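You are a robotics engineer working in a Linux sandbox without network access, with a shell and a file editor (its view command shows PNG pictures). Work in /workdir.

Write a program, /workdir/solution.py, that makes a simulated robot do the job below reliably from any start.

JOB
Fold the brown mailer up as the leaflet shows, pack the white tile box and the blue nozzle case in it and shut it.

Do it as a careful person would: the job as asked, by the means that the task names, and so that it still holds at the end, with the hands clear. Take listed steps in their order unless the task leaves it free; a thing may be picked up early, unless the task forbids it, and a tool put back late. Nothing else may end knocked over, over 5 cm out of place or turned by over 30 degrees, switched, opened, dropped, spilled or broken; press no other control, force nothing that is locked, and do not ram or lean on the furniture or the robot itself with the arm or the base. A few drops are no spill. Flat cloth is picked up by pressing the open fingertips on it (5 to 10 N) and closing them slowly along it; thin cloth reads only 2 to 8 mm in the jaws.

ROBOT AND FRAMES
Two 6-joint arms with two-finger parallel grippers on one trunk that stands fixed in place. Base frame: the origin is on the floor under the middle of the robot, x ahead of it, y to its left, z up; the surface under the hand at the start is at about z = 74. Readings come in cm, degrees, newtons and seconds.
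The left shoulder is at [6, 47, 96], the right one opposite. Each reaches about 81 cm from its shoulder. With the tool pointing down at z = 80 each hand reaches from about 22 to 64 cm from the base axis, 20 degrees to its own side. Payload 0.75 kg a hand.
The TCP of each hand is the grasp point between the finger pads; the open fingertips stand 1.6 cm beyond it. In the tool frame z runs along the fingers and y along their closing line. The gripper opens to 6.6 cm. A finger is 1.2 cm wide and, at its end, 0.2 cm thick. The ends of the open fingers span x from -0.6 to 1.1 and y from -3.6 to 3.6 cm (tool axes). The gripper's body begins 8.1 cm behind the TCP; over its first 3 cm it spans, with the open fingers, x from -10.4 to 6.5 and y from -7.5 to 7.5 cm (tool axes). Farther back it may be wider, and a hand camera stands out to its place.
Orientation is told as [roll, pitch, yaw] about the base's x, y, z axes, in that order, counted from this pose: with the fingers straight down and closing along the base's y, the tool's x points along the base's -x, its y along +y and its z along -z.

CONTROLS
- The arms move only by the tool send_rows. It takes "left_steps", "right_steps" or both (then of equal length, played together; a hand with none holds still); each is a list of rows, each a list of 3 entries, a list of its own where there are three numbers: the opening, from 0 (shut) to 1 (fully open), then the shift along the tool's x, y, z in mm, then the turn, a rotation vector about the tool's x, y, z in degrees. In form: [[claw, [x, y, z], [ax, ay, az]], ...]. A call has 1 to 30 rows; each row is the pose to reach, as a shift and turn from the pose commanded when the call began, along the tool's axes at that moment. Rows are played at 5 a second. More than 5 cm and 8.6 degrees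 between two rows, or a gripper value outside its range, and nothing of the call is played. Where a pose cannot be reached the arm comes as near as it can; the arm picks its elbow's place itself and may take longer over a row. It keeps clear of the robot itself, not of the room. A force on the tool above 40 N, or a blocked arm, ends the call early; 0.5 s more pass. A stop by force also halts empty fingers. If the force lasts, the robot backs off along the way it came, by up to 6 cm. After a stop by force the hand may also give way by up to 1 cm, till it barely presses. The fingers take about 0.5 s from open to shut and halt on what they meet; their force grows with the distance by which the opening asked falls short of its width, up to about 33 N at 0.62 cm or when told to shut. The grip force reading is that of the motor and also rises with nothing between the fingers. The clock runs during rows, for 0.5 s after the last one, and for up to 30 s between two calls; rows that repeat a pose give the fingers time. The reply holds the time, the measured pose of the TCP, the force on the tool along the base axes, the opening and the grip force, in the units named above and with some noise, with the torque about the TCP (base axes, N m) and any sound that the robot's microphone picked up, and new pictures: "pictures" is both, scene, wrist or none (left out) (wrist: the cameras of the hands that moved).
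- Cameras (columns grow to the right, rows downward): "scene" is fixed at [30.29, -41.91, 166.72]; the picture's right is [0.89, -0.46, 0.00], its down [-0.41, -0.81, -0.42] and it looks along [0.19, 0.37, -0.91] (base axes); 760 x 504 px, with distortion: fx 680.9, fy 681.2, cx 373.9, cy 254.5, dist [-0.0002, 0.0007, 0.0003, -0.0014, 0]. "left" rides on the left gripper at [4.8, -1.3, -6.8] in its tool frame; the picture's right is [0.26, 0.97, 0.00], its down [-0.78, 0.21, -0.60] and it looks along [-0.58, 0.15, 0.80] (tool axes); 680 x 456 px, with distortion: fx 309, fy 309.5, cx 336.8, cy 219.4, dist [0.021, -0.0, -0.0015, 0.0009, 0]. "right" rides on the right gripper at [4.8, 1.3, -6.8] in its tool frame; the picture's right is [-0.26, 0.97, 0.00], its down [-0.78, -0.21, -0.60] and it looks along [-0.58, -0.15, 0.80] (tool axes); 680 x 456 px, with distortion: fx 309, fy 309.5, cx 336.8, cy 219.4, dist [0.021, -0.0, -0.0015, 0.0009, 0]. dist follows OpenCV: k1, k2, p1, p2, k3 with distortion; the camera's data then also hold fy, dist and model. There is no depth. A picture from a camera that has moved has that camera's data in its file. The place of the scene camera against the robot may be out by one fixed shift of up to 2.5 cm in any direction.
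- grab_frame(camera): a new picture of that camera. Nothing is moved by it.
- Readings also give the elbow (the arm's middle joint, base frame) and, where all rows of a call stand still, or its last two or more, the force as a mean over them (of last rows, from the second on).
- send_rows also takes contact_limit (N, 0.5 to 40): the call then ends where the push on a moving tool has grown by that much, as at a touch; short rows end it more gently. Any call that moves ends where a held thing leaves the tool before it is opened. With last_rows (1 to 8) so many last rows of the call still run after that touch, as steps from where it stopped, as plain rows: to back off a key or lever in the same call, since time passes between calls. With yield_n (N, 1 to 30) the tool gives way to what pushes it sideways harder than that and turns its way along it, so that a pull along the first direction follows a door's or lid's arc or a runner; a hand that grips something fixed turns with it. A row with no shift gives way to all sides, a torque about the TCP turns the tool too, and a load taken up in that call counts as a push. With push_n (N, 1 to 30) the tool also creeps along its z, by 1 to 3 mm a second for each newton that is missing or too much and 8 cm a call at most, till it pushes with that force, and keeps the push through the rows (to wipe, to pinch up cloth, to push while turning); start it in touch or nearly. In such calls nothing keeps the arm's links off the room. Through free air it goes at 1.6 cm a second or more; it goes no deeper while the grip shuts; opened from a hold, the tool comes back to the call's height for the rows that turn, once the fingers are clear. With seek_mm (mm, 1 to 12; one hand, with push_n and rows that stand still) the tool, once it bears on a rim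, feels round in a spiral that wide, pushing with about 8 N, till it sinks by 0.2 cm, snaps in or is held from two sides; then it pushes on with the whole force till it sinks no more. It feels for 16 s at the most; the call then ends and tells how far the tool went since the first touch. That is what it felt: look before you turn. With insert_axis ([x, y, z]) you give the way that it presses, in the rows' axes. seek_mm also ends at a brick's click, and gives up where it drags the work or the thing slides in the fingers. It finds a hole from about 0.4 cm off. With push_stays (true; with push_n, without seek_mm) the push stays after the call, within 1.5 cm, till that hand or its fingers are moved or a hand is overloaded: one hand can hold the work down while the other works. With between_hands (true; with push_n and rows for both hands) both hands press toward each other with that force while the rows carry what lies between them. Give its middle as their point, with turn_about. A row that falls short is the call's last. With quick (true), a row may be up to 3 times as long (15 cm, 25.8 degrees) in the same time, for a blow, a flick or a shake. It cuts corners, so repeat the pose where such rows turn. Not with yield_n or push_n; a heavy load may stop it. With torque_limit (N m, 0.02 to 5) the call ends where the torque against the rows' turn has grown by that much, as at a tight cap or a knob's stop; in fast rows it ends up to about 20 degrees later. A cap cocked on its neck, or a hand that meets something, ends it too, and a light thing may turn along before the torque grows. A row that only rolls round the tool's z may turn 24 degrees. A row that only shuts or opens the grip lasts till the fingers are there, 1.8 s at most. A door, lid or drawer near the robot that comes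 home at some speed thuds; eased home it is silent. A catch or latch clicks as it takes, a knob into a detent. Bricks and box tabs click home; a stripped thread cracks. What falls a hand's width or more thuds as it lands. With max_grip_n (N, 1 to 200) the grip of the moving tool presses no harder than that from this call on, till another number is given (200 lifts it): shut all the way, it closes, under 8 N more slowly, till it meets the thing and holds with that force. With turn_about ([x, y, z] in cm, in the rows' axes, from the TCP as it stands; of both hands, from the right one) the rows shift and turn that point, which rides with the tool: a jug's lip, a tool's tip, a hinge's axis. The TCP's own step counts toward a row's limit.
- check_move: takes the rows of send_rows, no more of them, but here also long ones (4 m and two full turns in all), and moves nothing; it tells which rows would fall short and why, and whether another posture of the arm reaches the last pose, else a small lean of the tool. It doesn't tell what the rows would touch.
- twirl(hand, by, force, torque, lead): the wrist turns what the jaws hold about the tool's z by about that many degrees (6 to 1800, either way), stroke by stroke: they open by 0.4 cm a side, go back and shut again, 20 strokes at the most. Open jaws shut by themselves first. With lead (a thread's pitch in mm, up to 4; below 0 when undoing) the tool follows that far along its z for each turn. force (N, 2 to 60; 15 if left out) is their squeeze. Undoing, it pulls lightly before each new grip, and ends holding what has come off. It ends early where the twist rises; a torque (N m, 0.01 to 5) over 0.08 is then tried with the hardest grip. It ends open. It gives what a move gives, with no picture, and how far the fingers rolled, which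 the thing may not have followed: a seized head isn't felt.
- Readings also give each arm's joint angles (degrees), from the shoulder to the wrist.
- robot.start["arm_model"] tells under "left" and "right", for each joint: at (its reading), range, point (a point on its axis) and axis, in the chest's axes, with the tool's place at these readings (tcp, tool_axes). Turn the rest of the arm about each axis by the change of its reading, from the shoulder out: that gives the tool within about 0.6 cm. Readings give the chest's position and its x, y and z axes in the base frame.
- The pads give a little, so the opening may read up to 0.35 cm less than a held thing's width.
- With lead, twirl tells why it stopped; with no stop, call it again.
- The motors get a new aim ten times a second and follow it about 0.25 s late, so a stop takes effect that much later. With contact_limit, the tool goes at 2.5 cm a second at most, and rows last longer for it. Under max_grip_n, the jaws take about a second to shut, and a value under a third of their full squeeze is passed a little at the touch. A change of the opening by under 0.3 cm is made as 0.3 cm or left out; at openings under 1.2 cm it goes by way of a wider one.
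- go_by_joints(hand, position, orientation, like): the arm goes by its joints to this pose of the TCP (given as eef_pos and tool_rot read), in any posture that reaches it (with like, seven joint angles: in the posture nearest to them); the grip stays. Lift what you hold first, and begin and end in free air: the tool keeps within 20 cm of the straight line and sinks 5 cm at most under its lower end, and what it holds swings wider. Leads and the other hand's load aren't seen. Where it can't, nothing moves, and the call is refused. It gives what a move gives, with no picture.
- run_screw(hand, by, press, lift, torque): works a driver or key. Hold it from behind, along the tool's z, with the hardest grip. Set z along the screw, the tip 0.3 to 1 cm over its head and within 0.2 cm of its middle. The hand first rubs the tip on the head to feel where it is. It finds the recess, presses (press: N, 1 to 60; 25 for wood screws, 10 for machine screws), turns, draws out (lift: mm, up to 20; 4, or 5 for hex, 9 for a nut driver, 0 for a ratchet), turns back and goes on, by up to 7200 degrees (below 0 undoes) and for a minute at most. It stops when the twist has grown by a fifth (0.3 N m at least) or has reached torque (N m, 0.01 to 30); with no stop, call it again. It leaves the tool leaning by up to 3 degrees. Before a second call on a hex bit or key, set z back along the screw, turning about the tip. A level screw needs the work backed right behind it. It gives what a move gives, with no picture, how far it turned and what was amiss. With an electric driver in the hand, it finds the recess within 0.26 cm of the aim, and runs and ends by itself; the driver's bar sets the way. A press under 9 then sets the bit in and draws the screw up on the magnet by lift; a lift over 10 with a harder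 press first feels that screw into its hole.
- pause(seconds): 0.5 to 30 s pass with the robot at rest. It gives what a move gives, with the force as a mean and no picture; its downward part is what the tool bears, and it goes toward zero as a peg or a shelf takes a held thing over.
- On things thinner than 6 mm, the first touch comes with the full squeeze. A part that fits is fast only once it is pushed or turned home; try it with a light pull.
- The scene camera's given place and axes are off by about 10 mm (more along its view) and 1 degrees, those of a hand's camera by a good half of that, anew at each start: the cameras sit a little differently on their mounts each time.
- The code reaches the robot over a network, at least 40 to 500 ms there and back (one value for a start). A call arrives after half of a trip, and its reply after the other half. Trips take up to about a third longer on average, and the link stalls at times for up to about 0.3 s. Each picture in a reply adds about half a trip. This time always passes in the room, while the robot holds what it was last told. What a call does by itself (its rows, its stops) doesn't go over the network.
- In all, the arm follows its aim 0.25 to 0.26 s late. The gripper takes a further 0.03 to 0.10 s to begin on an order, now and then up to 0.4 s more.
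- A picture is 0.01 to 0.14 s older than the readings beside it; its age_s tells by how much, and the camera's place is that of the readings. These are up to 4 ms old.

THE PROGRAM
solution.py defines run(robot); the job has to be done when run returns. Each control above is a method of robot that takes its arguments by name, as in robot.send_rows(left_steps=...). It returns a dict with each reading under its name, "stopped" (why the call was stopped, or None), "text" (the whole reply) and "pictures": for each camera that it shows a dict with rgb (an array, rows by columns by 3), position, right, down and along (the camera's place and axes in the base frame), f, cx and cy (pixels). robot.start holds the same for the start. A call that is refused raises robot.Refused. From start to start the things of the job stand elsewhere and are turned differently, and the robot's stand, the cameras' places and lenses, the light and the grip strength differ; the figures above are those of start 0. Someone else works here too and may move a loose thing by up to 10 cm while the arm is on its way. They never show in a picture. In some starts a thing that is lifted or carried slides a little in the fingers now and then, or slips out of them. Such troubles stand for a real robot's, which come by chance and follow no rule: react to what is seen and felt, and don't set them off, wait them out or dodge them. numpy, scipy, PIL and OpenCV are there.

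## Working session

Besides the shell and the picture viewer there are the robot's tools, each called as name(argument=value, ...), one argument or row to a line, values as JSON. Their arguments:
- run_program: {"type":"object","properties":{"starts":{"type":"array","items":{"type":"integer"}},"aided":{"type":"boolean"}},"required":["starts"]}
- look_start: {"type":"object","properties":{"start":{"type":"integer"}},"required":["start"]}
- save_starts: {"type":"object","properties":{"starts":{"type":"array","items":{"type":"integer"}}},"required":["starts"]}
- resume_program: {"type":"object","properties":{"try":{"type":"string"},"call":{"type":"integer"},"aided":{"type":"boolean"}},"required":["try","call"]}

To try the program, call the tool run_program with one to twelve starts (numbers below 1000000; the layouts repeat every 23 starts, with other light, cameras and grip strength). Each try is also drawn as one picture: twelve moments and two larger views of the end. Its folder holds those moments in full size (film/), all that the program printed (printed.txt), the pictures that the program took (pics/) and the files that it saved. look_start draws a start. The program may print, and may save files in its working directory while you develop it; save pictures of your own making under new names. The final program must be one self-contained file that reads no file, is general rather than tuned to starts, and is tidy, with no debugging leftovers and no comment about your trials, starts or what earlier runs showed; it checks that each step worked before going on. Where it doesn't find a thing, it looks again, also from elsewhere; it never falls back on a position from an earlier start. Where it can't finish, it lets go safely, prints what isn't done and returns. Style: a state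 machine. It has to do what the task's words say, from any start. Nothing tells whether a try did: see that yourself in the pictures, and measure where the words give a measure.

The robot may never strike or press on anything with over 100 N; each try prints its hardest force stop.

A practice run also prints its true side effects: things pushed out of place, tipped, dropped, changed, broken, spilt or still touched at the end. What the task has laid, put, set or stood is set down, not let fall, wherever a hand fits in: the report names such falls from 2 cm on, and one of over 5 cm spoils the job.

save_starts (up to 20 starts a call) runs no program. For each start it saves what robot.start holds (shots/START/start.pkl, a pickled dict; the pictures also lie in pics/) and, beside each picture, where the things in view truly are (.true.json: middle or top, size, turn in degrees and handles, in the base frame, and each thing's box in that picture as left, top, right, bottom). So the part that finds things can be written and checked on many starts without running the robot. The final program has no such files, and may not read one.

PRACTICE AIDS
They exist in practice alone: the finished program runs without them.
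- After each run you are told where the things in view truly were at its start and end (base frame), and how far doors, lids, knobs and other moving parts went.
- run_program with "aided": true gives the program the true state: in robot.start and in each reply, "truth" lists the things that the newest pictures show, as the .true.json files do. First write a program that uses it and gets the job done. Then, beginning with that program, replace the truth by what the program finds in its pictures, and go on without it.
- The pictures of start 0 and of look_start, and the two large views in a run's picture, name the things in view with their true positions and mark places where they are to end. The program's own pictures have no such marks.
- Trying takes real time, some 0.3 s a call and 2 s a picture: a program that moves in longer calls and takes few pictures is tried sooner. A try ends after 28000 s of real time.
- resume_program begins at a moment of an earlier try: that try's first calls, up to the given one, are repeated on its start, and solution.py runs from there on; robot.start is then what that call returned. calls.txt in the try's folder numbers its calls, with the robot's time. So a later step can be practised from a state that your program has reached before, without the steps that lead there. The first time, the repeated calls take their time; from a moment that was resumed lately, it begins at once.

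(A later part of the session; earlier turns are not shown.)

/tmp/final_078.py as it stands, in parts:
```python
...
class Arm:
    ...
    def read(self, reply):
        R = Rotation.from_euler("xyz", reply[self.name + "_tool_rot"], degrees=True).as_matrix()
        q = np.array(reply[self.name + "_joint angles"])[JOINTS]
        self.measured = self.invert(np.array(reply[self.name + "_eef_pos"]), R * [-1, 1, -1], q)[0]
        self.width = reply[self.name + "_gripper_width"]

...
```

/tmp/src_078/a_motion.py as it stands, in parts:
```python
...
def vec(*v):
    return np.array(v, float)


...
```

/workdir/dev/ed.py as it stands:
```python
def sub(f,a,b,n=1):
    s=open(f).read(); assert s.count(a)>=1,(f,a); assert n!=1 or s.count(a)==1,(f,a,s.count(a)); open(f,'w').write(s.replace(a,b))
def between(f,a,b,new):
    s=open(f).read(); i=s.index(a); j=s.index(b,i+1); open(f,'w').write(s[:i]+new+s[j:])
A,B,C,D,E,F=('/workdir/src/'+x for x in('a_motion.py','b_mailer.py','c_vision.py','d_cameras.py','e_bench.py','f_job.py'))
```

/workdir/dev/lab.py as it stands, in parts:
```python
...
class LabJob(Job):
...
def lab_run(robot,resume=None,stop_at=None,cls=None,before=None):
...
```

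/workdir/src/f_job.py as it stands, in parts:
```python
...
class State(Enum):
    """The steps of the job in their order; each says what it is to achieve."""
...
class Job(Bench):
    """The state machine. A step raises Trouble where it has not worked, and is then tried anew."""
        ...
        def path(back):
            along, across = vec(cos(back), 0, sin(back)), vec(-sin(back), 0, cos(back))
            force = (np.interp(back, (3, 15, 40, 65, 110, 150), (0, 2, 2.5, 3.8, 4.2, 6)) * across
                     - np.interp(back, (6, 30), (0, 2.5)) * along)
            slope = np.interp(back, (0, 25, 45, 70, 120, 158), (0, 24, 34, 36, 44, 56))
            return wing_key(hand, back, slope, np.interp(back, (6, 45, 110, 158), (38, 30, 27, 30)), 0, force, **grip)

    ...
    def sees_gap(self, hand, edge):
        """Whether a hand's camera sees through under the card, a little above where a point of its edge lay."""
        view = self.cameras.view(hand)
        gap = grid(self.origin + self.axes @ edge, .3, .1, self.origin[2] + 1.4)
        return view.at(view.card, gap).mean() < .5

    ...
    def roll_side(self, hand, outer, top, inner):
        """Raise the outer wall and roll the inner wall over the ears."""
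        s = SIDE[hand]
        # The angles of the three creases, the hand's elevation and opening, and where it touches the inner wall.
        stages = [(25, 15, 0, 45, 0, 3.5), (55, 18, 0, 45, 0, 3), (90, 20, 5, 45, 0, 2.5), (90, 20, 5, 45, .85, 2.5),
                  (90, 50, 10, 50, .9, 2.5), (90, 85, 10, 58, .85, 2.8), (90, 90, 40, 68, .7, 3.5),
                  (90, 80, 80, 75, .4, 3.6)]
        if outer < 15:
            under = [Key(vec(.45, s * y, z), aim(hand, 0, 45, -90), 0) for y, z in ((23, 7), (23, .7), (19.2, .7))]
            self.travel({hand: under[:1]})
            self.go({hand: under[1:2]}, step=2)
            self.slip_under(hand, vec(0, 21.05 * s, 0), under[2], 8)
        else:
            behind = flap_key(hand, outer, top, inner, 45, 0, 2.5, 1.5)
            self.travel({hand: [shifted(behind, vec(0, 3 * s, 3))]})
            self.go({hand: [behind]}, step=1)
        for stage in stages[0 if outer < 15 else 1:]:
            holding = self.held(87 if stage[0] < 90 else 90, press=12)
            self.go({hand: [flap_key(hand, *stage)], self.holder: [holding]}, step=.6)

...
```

run_program(
  starts=[113,201,119,205],
  aided=true,
)

```text
start 113: the program ran to its end; ended at 281 s after 196 calls; force stops 0; side effects: none; picture: runs/086_start113/film.png
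truly, at the start (base frame, cm): brown mailer middle [38.8, -25.5, 74.1], turned -75.0 degrees; white tile box middle [54.4, 12.9, 74.8], turned -83.0 degrees; brown mailer inside top [39.2, -25.4, 74.3], turned -75.0 degrees; blue nozzle case middle [50.3, -38.6, 74.9], turned -85.0 degrees; brown mailer left inner wall middle [34.2, -8.0, 74.1], turned to -0.0 degrees (shut 90.0, open 0.0); brown mailer left wall top middle [35.1, -11.2, 74.1], turned to -0.0 degrees (shut 90.0, open 0.0); brown mailer right front ear middle [34.1, -37.1, 74.1], turned to -0.0 degrees (shut 90.0, open 0.0); brown mailer front wall middle [31.4, -27.5, 74.1], turned to 0.0 degrees (shut 90.0, open 0.0); brown mailer left outer wall middle [35.9, -14.5, 74.1], turned to -0.0 degrees (shut 90.0, open 0.0); brown mailer right outer wall middle [41.7, -36.6, 74.1], turned to -0.0 degrees (shut 90.0, open 0.0); brown mailer left front ear middle [29.0, -17.8, 74.1], turned to -0.0 degrees (shut 90.0, open 0.0); brown mailer right wall top middle [42.6, -39.8, 74.1], turned to -0.0 degrees (shut 90.0, open 0.0); brown mailer right inner wall middle [43.4, -43.0, 74.1], turned to -0.0 degrees (shut 90.0, open 0.0); brown mailer left back ear middle [43.6, -13.9, 74.1], turned to 0.0 degrees (shut 90.0, open 0.0); brown mailer right back ear middle [48.7, -33.3, 74.1], turned to 0.0 degrees (shut 90.0, open 0.0); brown mailer back wall middle [46.3, -23.6, 74.1], turned to -0.0 degrees (shut 90.0, open 0.0)
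truly, at the end (base frame, cm): brown mailer middle [35.5, -0.6, 74.1], turned -92.0 degrees; white tile box middle [53.6, 32.1, 74.8], turned -25.0 degrees; brown mailer inside top [35.9, -0.6, 74.3], turned -92.0 degrees; blue nozzle case middle [53.6, -39.7, 74.9], turned -156.0 degrees; brown mailer left lid wing middle [46.4, 8.3, 82.3], turned to 17.4 degrees (shut 90.0, open 0.0); brown mailer right lid wing middle [46.0, -10.4, 81.7], turned to 1.3 degrees (shut 90.0, open 0.0); brown mailer left back ear middle [41.8, 9.2, 76.8], turned to -8.2 degrees (shut 90.0, open 0.0); brown mailer right back ear middle [41.1, -10.8, 76.8], turned to -8.2 degrees (shut 90.0, open 0.0); brown mailer right front ear middle [29.3, -10.4, 76.8], turned to 0.0 degrees (shut 90.0, open 0.0); brown mailer right wall top middle [35.0, -15.4, 74.2], turned to 1.1 degrees (shut 90.0, open 0.0); brown mailer left wall top middle [36.0, 14.2, 74.2], turned to 0.2 degrees (shut 90.0, open 0.0); brown mailer lid middle [46.4, -1.0, 81.7], turned to -45.9 degrees (shut 90.0, open 0.0); brown mailer left front ear middle [30.0, 9.6, 76.8], turned to 0.0 degrees (shut 90.0, open 0.0); brown mailer right inner wall middle [34.9, -18.7, 74.2], turned to 0.5 degrees (shut 90.0, open 0.0); brown mailer right outer wall middle [35.1, -12.0, 74.2], turned to 0.0 degrees (shut 90.0, open 0.0); brown mailer left outer wall middle [35.9, 10.8, 74.2], turned to 0.0 degrees (shut 90.0, open 0.0)
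truly, parts that move: brown mailer left inner wall turns from 90 (shut) to 0 (open) degrees: -0 at the start, -0.2 to 0.1 on the way, 0.1 at the end; brown mailer left wall top turns from 90 (shut) to 0 (open) degrees: -0 at the start, -0.1 to 0.2 on the way, 0.2 at the end; brown mailer right front ear turns from 90 (shut) to 0 (open) degrees: -0 at the start, -0 to -0 on the way, 0 at the end; brown mailer front wall turns from 90 (shut) to 0 (open) degrees: 0 at the start, 0 to 129.5 on the way, 65.2 at the end; brown mailer left outer wall turns from 90 (shut) to 0 (open) degrees: -0 at the start, -0.1 to 0.8 on the way, 0 at the end; brown mailer right outer wall turns from 90 (shut) to 0 (open) degrees: -0 at the start, -0 to 3.4 on the way, 0 at the end; brown mailer left front ear turns from 90 (shut) to 0 (open) degrees: -0 at the start, -0 to -0 on the way, 0 at the end; brown mailer right wall top turns from 90 (shut) to 0 (open) degrees: -0 at the start, -0.3 to 3.3 on the way, 1.1 at the end

start 201: the program ran to its end; ended at 323 s after 187 calls; force stops 0; side effects: none; picture: runs/086_start201/film.png
truly, at the start (base frame, cm): brown mailer middle [35.8, 5.3, 74.1], turned -79.0 degrees; white tile box middle [29.4, 34.4, 74.8], turned -48.0 degrees; brown mailer inside top [36.2, 5.4, 74.3], turned -79.0 degrees; blue nozzle case middle [42.4, -28.5, 74.9], turned -122.0 degrees; brown mailer right inner wall middle [39.1, -12.4, 74.1], turned to -0.0 degrees (shut 90.0, open 0.0); brown mailer right wall top middle [38.5, -9.2, 74.1], turned to -0.0 degrees (shut 90.0, open 0.0); brown mailer right front ear middle [30.2, -5.9, 74.1], turned to -0.0 degrees (shut 90.0, open 0.0); brown mailer right outer wall middle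 [37.9, -5.9, 74.1], turned to -0.0 degrees (shut 90.0, open 0.0); brown mailer left inner wall middle [32.4, 23.1, 74.1], turned to -0.0 degrees (shut 90.0, open 0.0); brown mailer left back ear middle [41.4, 16.6, 74.1], turned to 0.0 degrees (shut 90.0, open 0.0); brown mailer left wall top middle [33.1, 19.9, 74.1], turned to -0.0 degrees (shut 90.0, open 0.0); brown mailer left lid wing middle [49.0, 17.4, 74.1], turned to 0.0 degrees (shut 90.0, open 0.0); brown mailer left outer wall middle [33.7, 16.5, 74.1], turned to -0.0 degrees (shut 90.0, open 0.0); brown mailer right back ear middle [45.1, -3.1, 74.1], turned to 0.0 degrees (shut 90.0, open 0.0); brown mailer front wall middle [28.3, 3.9, 74.1], turned to 0.0 degrees (shut 90.0, open 0.0); brown mailer back wall middle [43.4, 6.8, 74.1], turned to -0.0 degrees (shut 90.0, open 0.0)
truly, at the end (base frame, cm): brown mailer middle [36.7, -1.0, 74.1], turned -90.0 degrees; white tile box middle [30.0, 44.2, 74.8], turned -25.0 degrees; brown mailer inside top [37.1, -1.0, 74.3], turned -90.0 degrees; blue nozzle case middle [52.2, -31.9, 74.9], turned -155.0 degrees; brown mailer left lid wing middle [47.0, 8.3, 82.5], turned to 17.2 degrees (shut 90.0, open 0.0); brown mailer right lid wing middle [47.2, -10.4, 82.0], turned to 1.3 degrees (shut 90.0, open 0.0); brown mailer right back ear middle [42.6, -11.0, 76.8], turned to -10.0 degrees (shut 90.0, open 0.0); brown mailer left back ear middle [42.6, 9.0, 76.8], turned to -10.0 degrees (shut 90.0, open 0.0); brown mailer right wall top middle [36.7, -15.8, 74.2], turned to 1.1 degrees (shut 90.0, open 0.0); brown mailer lid middle [47.3, -1.0, 82.0], turned to -45.1 degrees (shut 90.0, open 0.0); brown mailer left wall top middle [36.7, 13.8, 74.2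], turned to 0.2 degrees (shut 90.0, open 0.0); brown mailer left front ear middle [30.9, 9.0, 76.8], turned to 0.0 degrees (shut 90.0, open 0.0); brown mailer right front ear middle [30.9, -11.0, 76.8], turned to 0.1 degrees (shut 90.0, open 0.0); brown mailer right inner wall middle [36.7, -19.1, 74.2], turned to 0.3 degrees (shut 90.0, open 0.0); brown mailer left inner wall middle [36.7, 17.1, 74.2], turned to -0.0 degrees (shut 90.0, open 0.0); brown mailer right outer wall middle [36.7, -12.4, 74.2], turned to 0.0 degrees (shut 90.0, open 0.0)
truly, parts that move: brown mailer right inner wall turns from 90 (shut) to 0 (open) degrees: -0 at the start, -0 to 0.3 on the way, 0.3 at the end; brown mailer right wall top turns from 90 (shut) to 0 (open) degrees: -0 at the start, -0 to 4 on the way, 1.1 at the end; brown mailer right front ear turns from 90 (shut) to 0 (open) degrees: -0 at the start, -0 to 0.1 on the way, 0.1 at the end; brown mailer right outer wall turns from 90 (shut) to 0 (open) degrees: -0 at the start, -0 to 3.5 on the way, 0 at the end; brown mailer left inner wall turns from 90 (shut) to 0 (open) degrees: -0 at the start, -0 to -0 on the way, -0 at the end; brown mailer left back ear turns from 90 (shut) to 0 (open) degrees: 0 at the start, -22.7 to 0 on the way, -10 at the end; brown mailer left wall top turns from 90 (shut) to 0 (open) degrees: -0 at the start, -0 to 0.2 on the way, 0.2 at the end; brown mailer left lid wing turns from 90 (shut) to 0 (open) degrees: 0 at the start, -1.1 to 36.9 on the way, 17.2 at the end

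start 119: the program ran to its end; ended at 263 s after 159 calls; force stops 0; side effects: none; picture: runs/086_start119/film.png
truly, at the start (base frame, cm): brown mailer middle [38.1, -17.0, 74.1], turned -98.0 degrees; white tile box middle [50.1, 10.6, 74.8], turned -98.0 degrees; brown mailer inside top [38.5, -17.1, 74.3], turned -98.0 degrees; blue nozzle case middle [51.2, -37.6, 74.9], turned -77.0 degrees; brown mailer right inner wall middle [35.5, -34.9, 74.1], turned to -0.0 degrees (shut 90.0, open 0.0); brown mailer right wall top middle [35.9, -31.6, 74.1], turned to -0.0 degrees (shut 90.0, open 0.0); brown mailer right outer wall middle [36.4, -28.3, 74.1], turned to -0.0 degrees (shut 90.0, open 0.0); brown mailer right back ear middle [44.1, -28.0, 74.1], turned to 0.0 degrees (shut 90.0, open 0.0); brown mailer left inner wall middle [40.8, 0.9, 74.1], turned to -0.0 degrees (shut 90.0, open 0.0); brown mailer left wall top middle [40.3, -2.4, 74.1], turned to -0.0 degrees (shut 90.0, open 0.0); brown mailer left front ear middle [32.2, -6.0, 74.1], turned to -0.0 degrees (shut 90.0, open 0.0); brown mailer left outer wall middle [39.8, -5.7, 74.1], turned to -0.0 degrees (shut 90.0, open 0.0); brown mailer right lid wing middle [51.8, -28.6, 74.1], turned to 0.0 degrees (shut 90.0, open 0.0); brown mailer right front ear middle [29.2, -25.8, 74.1], turned to -0.0 degrees (shut 90.0, open 0.0); brown mailer left back ear middle [47.1, -8.2, 74.1], turned to 0.0 degrees (shut 90.0, open 0.0); brown mailer back wall middle [45.8, -18.2, 74.1], turned to -0.0 degrees (shut 90.0, open 0.0)
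truly, at the end (base frame, cm): brown mailer middle [37.0, -0.6, 74.1], turned -91.0 degrees; white tile box middle [52.4, 32.2, 74.8], turned -25.0 degrees; brown mailer inside top [37.4, -0.6, 74.3], turned -91.0 degrees; blue nozzle case middle [51.2, -37.6, 74.9], turned -77.0 degrees; brown mailer left lid wing middle [47.3, 8.5, 82.5], turned to 17.7 degrees (shut 90.0, open 0.0); brown mailer right lid wing middle [47.3, -10.2, 82.0], turned to 1.3 degrees (shut 90.0, open 0.0); brown mailer right back ear middle [42.7, -10.7, 76.8], turned to -8.6 degrees (shut 90.0, open 0.0); brown mailer left back ear middle [43.0, 9.3, 76.8], turned to -8.6 degrees (shut 90.0, open 0.0); brown mailer right wall top middle [36.8, -15.4, 74.2], turned to 1.2 degrees (shut 90.0, open 0.0); brown mailer left front ear middle [31.3, 9.4, 76.8], turned to 0.0 degrees (shut 90.0, open 0.0); brown mailer right front ear middle [31.1, -10.6, 76.8], turned to 0.1 degrees (shut 90.0, open 0.0); brown mailer lid middle [47.5, -0.8, 82.0], turned to -46.3 degrees (shut 90.0, open 0.0); brown mailer right inner wall middle [36.7, -18.7, 74.2], turned to 0.1 degrees (shut 90.0, open 0.0); brown mailer left wall top middle [37.2, 14.1, 74.2], turned to 0.1 degrees (shut 90.0, open 0.0); brown mailer right outer wall middle [36.8, -12.0, 74.2], turned to 0.0 degrees (shut 90.0, open 0.0); brown mailer left inner wall middle [37.3, 17.4, 74.2], turned to -0.0 degrees (shut 90.0, open 0.0)
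truly, parts that move: brown mailer right inner wall turns from 90 (shut) to 0 (open) degrees: -0 at the start, -0 to 0.1 on the way, 0.1 at the end; brown mailer right wall top turns from 90 (shut) to 0 (open) degrees: -0 at the start, -0 to 3.6 on the way, 1.2 at the end; brown mailer right outer wall turns from 90 (shut) to 0 (open) degrees: -0 at the start, -0 to 3.4 on the way, 0 at the end; brown mailer right back ear turns from 90 (shut) to 0 (open) degrees: 0 at the start, -22.4 to 1.4 on the way, -8.6 at the end; brown mailer left inner wall turns from 90 (shut) to 0 (open) degrees: -0 at the start, -0 to -0 on the way, -0 at the end; brown mailer left wall top turns from 90 (shut) to 0 (open) degrees: -0 at the start, -0 to 0.2 on the way, 0.1 at the end; brown mailer left front ear turns from 90 (shut) to 0 (open) degrees: -0 at the start, -0 to -0 on the way, 0 at the end; brown mailer left outer wall turns from 90 (shut) to 0 (open) degrees: -0 at the start, -0 to 0.8 on the way, 0 at the end

start 205: the program ran to its end; ended at 296 s after 191 calls; force stops 0; side effects: none; picture: runs/086_start205/film.png
truly, at the start (base frame, cm): brown mailer middle [38.8, -25.5, 74.1], turned -75.0 degrees; white tile box middle [54.4, 12.9, 74.8], turned -83.0 degrees; brown mailer inside top [39.2, -25.4, 74.3], turned -75.0 degrees; blue nozzle case middle [50.3, -38.7, 74.9], turned -85.0 degrees; brown mailer left inner wall middle [34.2, -8.1, 74.1], turned to -0.0 degrees (shut 90.0, open 0.0); brown mailer left wall top middle [35.1, -11.2, 74.1], turned to -0.0 degrees (shut 90.0, open 0.0); brown mailer left outer wall middle [35.9, -14.5, 74.1], turned to -0.0 degrees (shut 90.0, open 0.0); brown mailer left back ear middle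 [43.6, -14.0, 74.1], turned to 0.0 degrees (shut 90.0, open 0.0); brown mailer left front ear middle [29.0, -17.8, 74.1], turned to -0.0 degrees (shut 90.0, open 0.0); brown mailer left lid wing middle [51.1, -12.6, 74.1], turned to 0.0 degrees (shut 90.0, open 0.0); brown mailer right front ear middle [34.1, -37.1, 74.1], turned to -0.0 degrees (shut 90.0, open 0.0); brown mailer right wall top middle [42.6, -39.8, 74.1], turned to -0.0 degrees (shut 90.0, open 0.0); brown mailer right outer wall middle [41.7, -36.6, 74.1], turned to -0.0 degrees (shut 90.0, open 0.0); brown mailer right inner wall middle [43.4, -43.0, 74.1], turned to -0.0 degrees (shut 90.0, open 0.0); brown mailer front wall middle [31.4, -27.5, 74.1], turned to 0.0 degrees (shut 90.0, open 0.0); brown mailer back wall middle [46.3, -23.6, 74.1], turned to -0.0 degrees (shut 90.0, open 0.0)
truly, at the end (base frame, cm): brown mailer middle [36.6, -1.1, 74.1], turned -89.0 degrees; white tile box middle [54.0, 31.8, 74.8], turned -25.0 degrees; brown mailer inside top [37.0, -1.1, 74.3], turned -89.0 degrees; blue nozzle case middle [55.5, -42.2, 74.9], turned -155.0 degrees; brown mailer left lid wing middle [47.0, 8.3, 82.3], turned to 17.7 degrees (shut 90.0, open 0.0); brown mailer right lid wing middle [47.6, -10.4, 81.7], turned to 1.2 degrees (shut 90.0, open 0.0); brown mailer right back ear middle [42.7, -11.0, 76.8], turned to -8.8 degrees (shut 90.0, open 0.0); brown mailer left back ear middle [42.4, 8.9, 76.8], turned to -8.8 degrees (shut 90.0, open 0.0); brown mailer right wall top middle [36.9, -15.9, 74.2], turned to 1.1 degrees (shut 90.0, open 0.0); brown mailer right front ear middle [30.9, -11.2, 76.8], turned to 0.1 degrees (shut 90.0, open 0.0); brown mailer right inner wall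 middle [36.9, -19.2, 74.2], turned to 0.3 degrees (shut 90.0, open 0.0); brown mailer left front ear middle [30.6, 8.8, 76.8], turned to 0.0 degrees (shut 90.0, open 0.0); brown mailer left wall top middle [36.4, 13.6, 74.2], turned to 0.1 degrees (shut 90.0, open 0.0); brown mailer right outer wall middle [36.8, -12.5, 74.2], turned to 0.0 degrees (shut 90.0, open 0.0); brown mailer lid middle [47.5, -1.0, 81.7], turned to -46.6 degrees (shut 90.0, open 0.0); brown mailer left outer wall middle [36.5, 10.3, 74.2], turned to 0.0 degrees (shut 90.0, open 0.0)
truly, parts that move: brown mailer left inner wall turns from 90 (shut) to 0 (open) degrees: -0 at the start, -0.2 to -0 on the way, 0 at the end; brown mailer left wall top turns from 90 (shut) to 0 (open) degrees: -0 at the start, -0.1 to 0.2 on the way, 0.1 at the end; brown mailer left outer wall turns from 90 (shut) to 0 (open) degrees: -0 at the start, -0 to 0.6 on the way, 0 at the end; brown mailer left back ear turns from 90 (shut) to 0 (open) degrees: 0 at the start, -21.5 to 0.3 on the way, -8.8 at the end; brown mailer left front ear turns from 90 (shut) to 0 (open) degrees: -0 at the start, -0 to -0 on the way, 0 at the end; brown mailer left lid wing turns from 90 (shut) to 0 (open) degrees: 0 at the start, -1.2 to 37.6 on the way, 17.7 at the end; brown mailer right front ear turns from 90 (shut) to 0 (open) degrees: -0 at the start, -0 to 0.1 on the way, 0.1 at the end; brown mailer right wall top turns from 90 (shut) to 0 (open) degrees: -0 at the start, -0.2 to 3.5 on the way, 1.1 at the end
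```

```bash
cd /workdir; for d in runs/086_*; do echo $d; grep '^TROUBLE\|^== END\|^GAP' $d/out.txt | cut -c1-170; done; for d in runs/086_start113 runs/086_start201; do echo $d; sed -n '/pinch_wall.*raise_front/,/follow/p' $d/out.txt | cut -c1-200; done
```

```text
runs/086_start113
GAP left True p61 0.2:0.0 0.6:0.0 1.0:0.0 1.4:0.0 1.8:0.0 2.2:0.0 2.6:0.1 3.0:0.1 3.4:0.6 3.8:0.5 4.2:0.0 err[0.5 0. ] -0 tilt7
== END #196 280.6s RIGHT_EARS tries {'CLEAR': 2, 'CENTRE': 2} F=65? lBE=-8 rBE=-8 B=70? lW=17 L=-46 cpu 16 rss 303 06:43
runs/086_start119
GAP left True p50 0.2:0.0 0.6:0.0 1.0:0.0 1.4:0.0 1.8:0.0 2.2:0.0 2.6:0.1 3.0:0.2 3.4:0.8 3.8:0.4 4.2:0.0 err[-0.1  0.1] -0 tilt7
== END #159 261.6s RIGHT_EARS tries {} rBE=-9 lBE=-9 B=72? F=66? L=-46 lW=18 cpu 15 rss 303 06:43
runs/086_start201
GAP left True p61 0.2:0.0 0.6:0.0 1.0:0.0 1.4:0.0 1.8:0.0 2.2:0.0 2.6:0.3 3.0:0.2 3.4:0.5 3.8:0.4 4.2:0.0 err[ 0.  -0.2] -0 tilt8
== END #187 321.3s RIGHT_EARS tries {} lBE=-10 lW=17 rBE=-10 F=66? B=72? L=-45 cpu 17 rss 305 06:44
runs/086_start205
GAP left True p58 0.2:0.0 0.6:0.0 1.0:0.0 1.4:0.0 1.8:0.0 2.2:0.0 2.6:0.3 3.0:0.0 3.4:0.2 3.8:0.0 4.2:0.0 err[0.4 0.3] -2 tilt7
== END #191 295.2s RIGHT_EARS tries {'CLEAR': 2, 'CENTRE': 2} lBE=-9 lW=18 F=65? B=70? rBE=-9 L=-47 cpu 15 rss 302 06:44
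runs/086_start113
 #154 218s pinch_wall:168<raise_front:278 |r[-4.6 -4.5  3.9] d[0.  0.3 0.1] F[-3  1 10] w0.2 |err[ 0.4 -0.2] -2 F=87
 #155 220s raise_front:279 |l[0.6 6.  7. ] d[-0.   0.2 -0.3] F[ 9 -9 -6] w0.0 |err[ 0.4 -0.2] -2 F=87
 #156 224s raise_front:280 |l[ 3.  14.2 18.9] d[ 0.1  0.1 -0.1] F[ 1 -2 -6] w6.6 |err[ 0.4 -0.2] -2 F=88
 #157 226s raise_front:281 |r[-2.1 -4.5  3.1] d[0.2 0.3 0.1] F[-7 -2 15] w0.2 |err[ 0.5 -0.1] -2 F=130
 #158 228s raise_front:282 |r[-4.5 -4.9  4. ] d[ 0.1 -0.1  0.1] F[ 8  8 -1] w0.16 |err[0.3 0.3] 0 F=90
 #159 230s leave_wall:197<raise_front:283 |r[-5.8 -4.7  3.7] d[-0.1  0.1  0.1] F[ 6  9 -6] w2.68 |err[0.6 0.3] 0 F=66
 #160 232s leave_wall:198<raise_front:283 |r[-7.6 -9.9  9.7] d[0.1 0.1 0.1] F[ 5  9 -4] w2.68 |err[0.6 0.3] 0 F=66
LOOK #162 p58 raise_front:285 l err[ 0.5 -0.2] -0 mis[0, 1] F=65/66 (0.2s)
== BACK #162 232s 06:41 F=66
 #163 233s take_wall:178<raise_back:343 |r[-8.4 -5.   8.7] d[ 0.1 -0.2 -0. ] F[-5 -8  1] w3.28 |err[ 0.5 -0.2] -0 F=66
LOOK #164 p60 take_wall:179<raise_back:343  err[ 0.5 -0.2] -0 mis[0] F=65/66 (0.1s)
 #165 235s take_wall:182<raise_back:343 |r[-5.9 -4.8  3.4] d[ 0.3 -0.  -0.1] F[-4 -7  3] w1.32 |err[ 0.2 -0.2] -0 F=66
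 #166 237s pinch:146<pinch_wall:167 |r[-5.3 -4.7  3.7] d[0.8 0.1 0.2] F[0 0 6] w0.2 |err[ 0.5 -0.2] 1 F=81
 #167 238s pinch_wall:168<take_wall:183 |r[-4.8 -4.8  3.7] d[-0.2  0.  -0.1] F[-6 -3 15] w0.2 |err[ 0.6 -0.2] 1 F=90
 #168 241s raise_back:344 |l[15.4 12.8  1.7] d[-0.1 -0.1 -0.2] F[-9  4  5] w3.32 |err[ 0.6 -0.2] 1 F=90
 #169 242s slip_under:392<raise_back:345 |r[-4.7 -5.5  4.5] d[-0.1  0.1  0.1] F[ 6  8 -4] w0.2 |err[0.5 0. ] -0 tilt7 F=90
GAP left True p61 0.2:0.0 0.6:0.0 1.0:0.0 1.4:0.0 1.8:0.0 2.2:0.0 2.6:0.1 3.0:0.1 3.4:0.6 3.8:0.5 4.2:0.0 err[0.5 0. ] -0 tilt7
 #171 244s slip_under:395<raise_back:345 |l[15.4  9.1  1.9] d[-0.  -0.1 -0. ] F[-11   5   6] w3.32 |err[0.5 0.1] -0 tilt7 F=90
 #172 246s slip_under:396<raise_back:345 |r[-4.8 -5.3  3.7] d[-0.1 -0.5 -0.1] F[ 5 10  9] w0.2 |err[0.4 0.4] 1 tilt2 F=89
 #173 248s raise_back:346 |r[-5.9 -4.9  3.5] d[-0.1 -0.1 -0.1] F[ 7  9 -7] w2.28 |err[0.6 0.2] 2 tilt2 F=67
 #174 250s raise_back:347 |r[-2.8  1.4  7.9] d[-0.1 -0.1 -0.1] F[-5 -9  1] w0.0 |err[0.5 0.3] 2 tilt2 F=65
LOOK #175 p62 raise_back:353  err[0.6 0. ] -0 tilt2 mis[0] F=64/65 B=4/2 L=-1/0 lW=7/3 (0.1s)
 #176 252s press_base:152<raise_back:357 |r[-2.7  1.2  3.1] d[-0.  -0.3 -0.1] F[1 1 4] w0.0 |err[0.6 0. ] -0 tilt2 F=65 lW=3
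 #177 253s press_base:153<raise_back:357 |r[-2.7  1.2  0.4] d[-0.  -0.3  0.1] F[ -6 -12  18] w0.0 |err[ 0.6 -0.1] 1 F=65 B=4 lW=8
 #178 255s raise_back:360 |l[14.5  9.1  1.3] d[ 0.8  1.1 -0.1] F[3 3 5] w2.64 |err[ 0.6 -0.1] 1 F=65 B=4 lW=11
 #179 256s pinch:146<raise_back:361 |l[14.5  8.8  1.3] d[0.8 0.8 0.1] F[-11   7   6] w0.2 |err[ 0.5 -0.2] 1 F=65 lW=37
 #180 257s raise_back:366 |r[-2.7  1.2  0.4] d[ 0.  -0.3  0.1] F[-5 -7 23] w0.0 |err[ 0.5 -0.2] 1 F=65 lW=37
 #181 259s follow:411<raise_back:377 |l[13.8  8.8  3.8] d[ 0.   0.2 -0.3] F[ 17  -5 -11] w0.16 |r[-2.7  1.3  0.4] d[ 0.  -0.2  0.1] F[-2  1 26] w0.0 |err[ 0.5 -0.2] 1 F=65 B=15 lW=36
runs/086_start201
 #145 245s pinch_wall:168<raise_front:278 |r[-4.6 -4.6  3.8] d[ 0.   0.2 -0. ] F[-3  0 14] w0.2 |err[-0.  -0.1] -2 F=87
 #146 247s raise_front:279 |l[0.8 5.7 7.1] d[ 0.   0.1 -0.2] F[  9 -10  -7] w0.0 |err[-0. -0.] -2 F=87
 #147 252s raise_front:280 |l[ 3.  14.2 19.1] d[ 0.1  0.2 -0.1] F[ 0  1 -6] w6.59 |err[-0. -0.] -2 F=87
 #148 254s raise_front:281 |r[-2.  -4.5  3. ] d[0.3 0.3 0.1] F[-8 -2 16] w0.2 |err[-0. -0.] -2 F=129
 #149 257s raise_front:282 |r[-4.5 -4.8  3.9] d[ 0.1 -0.   0.1] F[ 9 10  0] w0.19 |err[-0.   0.2] -1 F=89
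 #150 259s leave_wall:197<raise_front:283 |r[-5.9 -4.7  3.5] d[-0.1  0.1 -0.1] F[ 7 11 -7] w2.69 |err[0.1 0.3] 0 F=66
 #151 261s leave_wall:198<raise_front:283 |r[-7.7 -9.8  9.6] d[ 0.   0.2 -0.1] F[ 6 10 -4] w2.69 |err[0.1 0.3] 0 F=66
LOOK #153 p58 raise_front:285 l err[ 0.1 -0.2] 1 mis[0, 1] F=66/66 (0.2s)
== BACK #153 261s 06:41 F=66
 #154 264s take_wall:178<raise_back:343 |r[-8.5 -4.8  8.8] d[ 0. -0. -0.] F[ -5 -10   1] w3.29 |err[ 0.1 -0.2] 1 F=66
LOOK #155 p60 take_wall:179<raise_back:343  err[ 0.1 -0.2] 1 mis[0] F=66/66 (0.1s)
 #156 267s take_wall:182<raise_back:343 |r[-5.7 -4.7  3.6] d[0.4 0.1 0.1] F[-6 -9  3] w1.31 |err[-0.4 -0.3] -0 F=66
 #157 269s pinch:146<pinch_wall:167 |r[-5.2 -4.6  3.8] d[1.  0.2 0.3] F[ 1 -1  4] w0.22 |err[-0.1 -0.3] 1 F=81
 #158 271s pinch_wall:168<take_wall:183 |r[-4.7 -4.7  3.9] d[-0.1  0.1  0. ] F[-7 -2 17] w0.19 |err[ 0.  -0.3] -0 F=88
 #159 274s raise_back:344 |l[15.4 12.7  1.9] d[-0.1 -0.2 -0.1] F[-10   6   5] w3.4 |err[ 0.  -0.3] -0 F=89
 #160 276s slip_under:392<raise_back:345 |r[-4.6 -5.2  4.7] d[0.  0.3 0.3] F[ 7  9 -2] w0.19 |err[ 0.  -0.2] -0 tilt8 F=89
GAP left True p61 0.2:0.0 0.6:0.0 1.0:0.0 1.4:0.0 1.8:0.0 2.2:0.0 2.6:0.3 3.0:0.2 3.4:0.5 3.8:0.4 4.2:0.0 err[ 0.  -0.2] -0 tilt8
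 #162 279s slip_under:395<raise_back:345 |l[15.6  9.1  1.9] d[ 0.1 -0.1  0. ] F[-3  3  4] w3.4 |err[-0.1  0. ] -0 tilt7 F=89
 #163 281s slip_under:396<raise_back:345 |r[-4.6 -5.2  3.8] d[ 0.1 -0.4  0. ] F[ 6 10  8] w0.19 |err[-0.3  0.2] 1 tilt3 F=90
 #164 283s raise_back:346 |r[-5.8 -5.   3.5] d[ 0.  -0.2 -0.1] F[ 9 10 -5] w2.29 |err[-0.2  0.3] -0 tilt2 F=66
 #165 285s raise_back:347 |r[-2.8  1.4  7.8] d[-0.1 -0.1 -0.2] F[ -7 -10   1] w0.0 |err[-0.2  0.3] 1 tilt3 F=66
LOOK #166 p62 raise_back:353  err[ 0.2 -0.1] 1 tilt3 mis[0] F=64/66 B=6/2 L=1/0 lW=7/3 (0.1s)
 #167 287s press_base:152<raise_back:357 |r[-2.5  1.2  3.2] d[ 0.2 -0.3 -0.1] F[2 1 4] w0.0 |err[ 0.2 -0.1] 1 tilt3 lW=3 F=66 B=2
 #168 289s press_base:153<raise_back:357 |r[-2.5  1.2  0.3] d[ 0.2 -0.3  0. ] F[-4 -7 16] w0.0 |err[ 0.2 -0.1] 1 lW=10 F=66 B=5
 #169 290s raise_back:360 |l[14.9  9.4  1.2] d[ 1.2  1.4 -0.2] F[11  1  1] w2.6 |err[ 0.1 -0.1] 1 lW=8 F=66 B=4
 #170 292s pinch:146<raise_back:361 |l[14.9  8.9  1.5] d[1.1 0.9 0.3] F[-10  10   8] w0.19 |err[ 0.2 -0.2] 1 lW=37 F=66
 #171 293s raise_back:366 |r[-2.4  1.2  0.3] d[ 0.3 -0.3  0. ] F[-4 -7 22] w0.0 |err[ 0.2 -0.2] 1 lW=37 F=66
 #172 295s follow:411<raise_back:377 |l[14.2  8.9  4. ] d[ 0.   0.1 -0.4] F[ 16  -7 -12] w0.19 |r[-2.4  1.2  0.3] d[ 0.3 -0.3  0. ] F[-8 -6 22] w0.0 |err[ 0.2 -0.2] 1 lW=36 F=66 B=14
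```

```bash
cd /workdir; python3 - <<'EOF'
import sys; sys.path.insert(0,'dev')
from ed import *
sub(F,'self.origin[2] + 1.4)','self.origin[2] + 2)')
sub(F,'vec(0, 21.05 * s, 0), under[2], 8','vec(1, 21.05 * s, 0), under[2], 8')
EOF
cat > solution.py <<'EOF'
import sys; sys.path.insert(0,'/workdir/dev')
from lab import *
seen=set()
def slip_under(s,hand,edge,key,tilt):
    first=s.state not in seen; seen.add(s.state)
    return Job.slip_under(s,hand,edge,key,(4 if s.state is State.BACK else 2) if first else tilt)
LabJob.slip_under=slip_under
def run(robot): lab_run(robot,resume=('086_start119',CK),stop_at='PACK_TILES')
EOF
ls runs/086_start119/*.pkl; n=$(ls runs/086_start119/ck_*_BACK.pkl | sed 's/.*ck_\([0-9]*\)_.*/\1/'); sed -i "s/CK)/$n)/" solution.py; tail -1 solution.py
```

```text
runs/086_start119/ck_0_SURVEY.pkl
runs/086_start119/ck_124_BACK.pkl
runs/086_start119/ck_159_RIGHT_EARS.pkl
runs/086_start119/ck_29_CLEAR.pkl
runs/086_start119/ck_52_CENTRE.pkl
runs/086_start119/ck_65_CALIBRATE.pkl
runs/086_start119/ck_90_FRONT.pkl
runs/086_start119/records.pkl
def run(robot): lab_run(robot,resume=('086_start119',124),stop_at='PACK_TILES')
```

resume_program(
  try="086_start119",
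  call=124,
  aided=true,
)

```text
start 119: the program ran to its end; ended at 623 s after 232 calls; force stops 0; side effects: none; picture: runs/087_start119/film.png
truly, at the start (base frame, cm): brown mailer middle [38.1, -17.0, 74.1], turned -98.0 degrees; white tile box middle [50.1, 10.6, 74.8], turned -98.0 degrees; brown mailer inside top [38.5, -17.1, 74.3], turned -98.0 degrees; blue nozzle case middle [51.2, -37.6, 74.9], turned -77.0 degrees; brown mailer right inner wall middle [35.5, -34.9, 74.1], turned to -0.0 degrees (shut 90.0, open 0.0); brown mailer right wall top middle [35.9, -31.6, 74.1], turned to -0.0 degrees (shut 90.0, open 0.0); brown mailer right outer wall middle [36.4, -28.3, 74.1], turned to -0.0 degrees (shut 90.0, open 0.0); brown mailer right back ear middle [44.1, -28.0, 74.1], turned to 0.0 degrees (shut 90.0, open 0.0); brown mailer left inner wall middle [40.8, 0.9, 74.1], turned to -0.0 degrees (shut 90.0, open 0.0); brown mailer left wall top middle [40.3, -2.4, 74.1], turned to -0.0 degrees (shut 90.0, open 0.0); brown mailer left front ear middle [32.2, -6.0, 74.1], turned to -0.0 degrees (shut 90.0, open 0.0); brown mailer left outer wall middle [39.8, -5.7, 74.1], turned to -0.0 degrees (shut 90.0, open 0.0); brown mailer right lid wing middle [51.8, -28.6, 74.1], turned to 0.0 degrees (shut 90.0, open 0.0); brown mailer right front ear middle [29.2, -25.8, 74.1], turned to -0.0 degrees (shut 90.0, open 0.0); brown mailer left back ear middle [47.1, -8.2, 74.1], turned to 0.0 degrees (shut 90.0, open 0.0); brown mailer back wall middle [45.8, -18.2, 74.1], turned to -0.0 degrees (shut 90.0, open 0.0)
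truly, at the end (base frame, cm): brown mailer middle [36.6, 0.0, 74.2], turned -88.0 degrees; white tile box middle [52.4, 32.2, 74.8], turned -25.0 degrees; brown mailer inside top [37.0, 0.0, 74.3], turned -88.0 degrees; blue nozzle case middle [51.2, -37.6, 74.9], turned -77.0 degrees; brown mailer right lid wing middle [45.0, -9.1, 83.3], turned to 1.2 degrees (shut 90.0, open 0.0); brown mailer left lid wing middle [43.8, 9.6, 83.7], turned to 17.2 degrees (shut 90.0, open 0.0); brown mailer right wall top middle [37.0, -8.0, 80.2], turned to 94.9 degrees (shut 90.0, open 0.0); brown mailer left wall top middle [36.3, 8.0, 80.3], turned to 84.3 degrees (shut 90.0, open 0.0); brown mailer tuck flap middle [49.9, 0.5, 88.2], turned to 0.1 degrees (shut 90.0, open 0.0); brown mailer right back ear middle [39.7, -7.9, 77.1], turned to 89.4 degrees (shut 90.0, open 0.0); brown mailer right outer wall middle [37.0, -8.4, 77.2], turned to 89.6 degrees (shut 90.0, open 0.0); brown mailer lid middle [44.7, 0.3, 83.3], turned to -46.4 degrees (shut 90.0, open 0.0); brown mailer right inner wall middle [37.0, -7.7, 77.2], turned to 84.4 degrees (shut 90.0, open 0.0); brown mailer left back ear middle [39.0, 8.1, 77.1], turned to 89.4 degrees (shut 90.0, open 0.0); brown mailer left outer wall middle [36.3, 8.3, 77.2], turned to 89.6 degrees (shut 90.0, open 0.0); brown mailer left inner wall middle [36.3, 7.6, 77.4], turned to 95.0 degrees (shut 90.0, open 0.0)
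truly, parts that move: brown mailer right inner wall turns from 90 (shut) to 0 (open) degrees: -0 at the start, -0 to 118.9 on the way, 84.4 at the end; brown mailer right wall top turns from 90 (shut) to 0 (open) degrees: -0 at the start, -0 to 98.9 on the way, 94.9 at the end; brown mailer right outer wall turns from 90 (shut) to 0 (open) degrees: -0 at the start, -0 to 90.5 on the way, 89.6 at the end; brown mailer right back ear turns from 90 (shut) to 0 (open) degrees: 0 at the start, -26.1 to 172 on the way, 89.4 at the end; brown mailer left inner wall turns from 90 (shut) to 0 (open) degrees: -0 at the start, -0 to 117.4 on the way, 95 at the end; brown mailer left wall top turns from 90 (shut) to 0 (open) degrees: -0 at the start, -0 to 99.7 on the way, 84.3 at the end; brown mailer left front ear turns from 90 (shut) to 0 (open) degrees: -0 at the start, -0 to 172 on the way, 89.4 at the end; brown mailer left outer wall turns from 90 (shut) to 0 (open) degrees: -0 at the start, -0 to 90.5 on the way, 89.6 at the end
```

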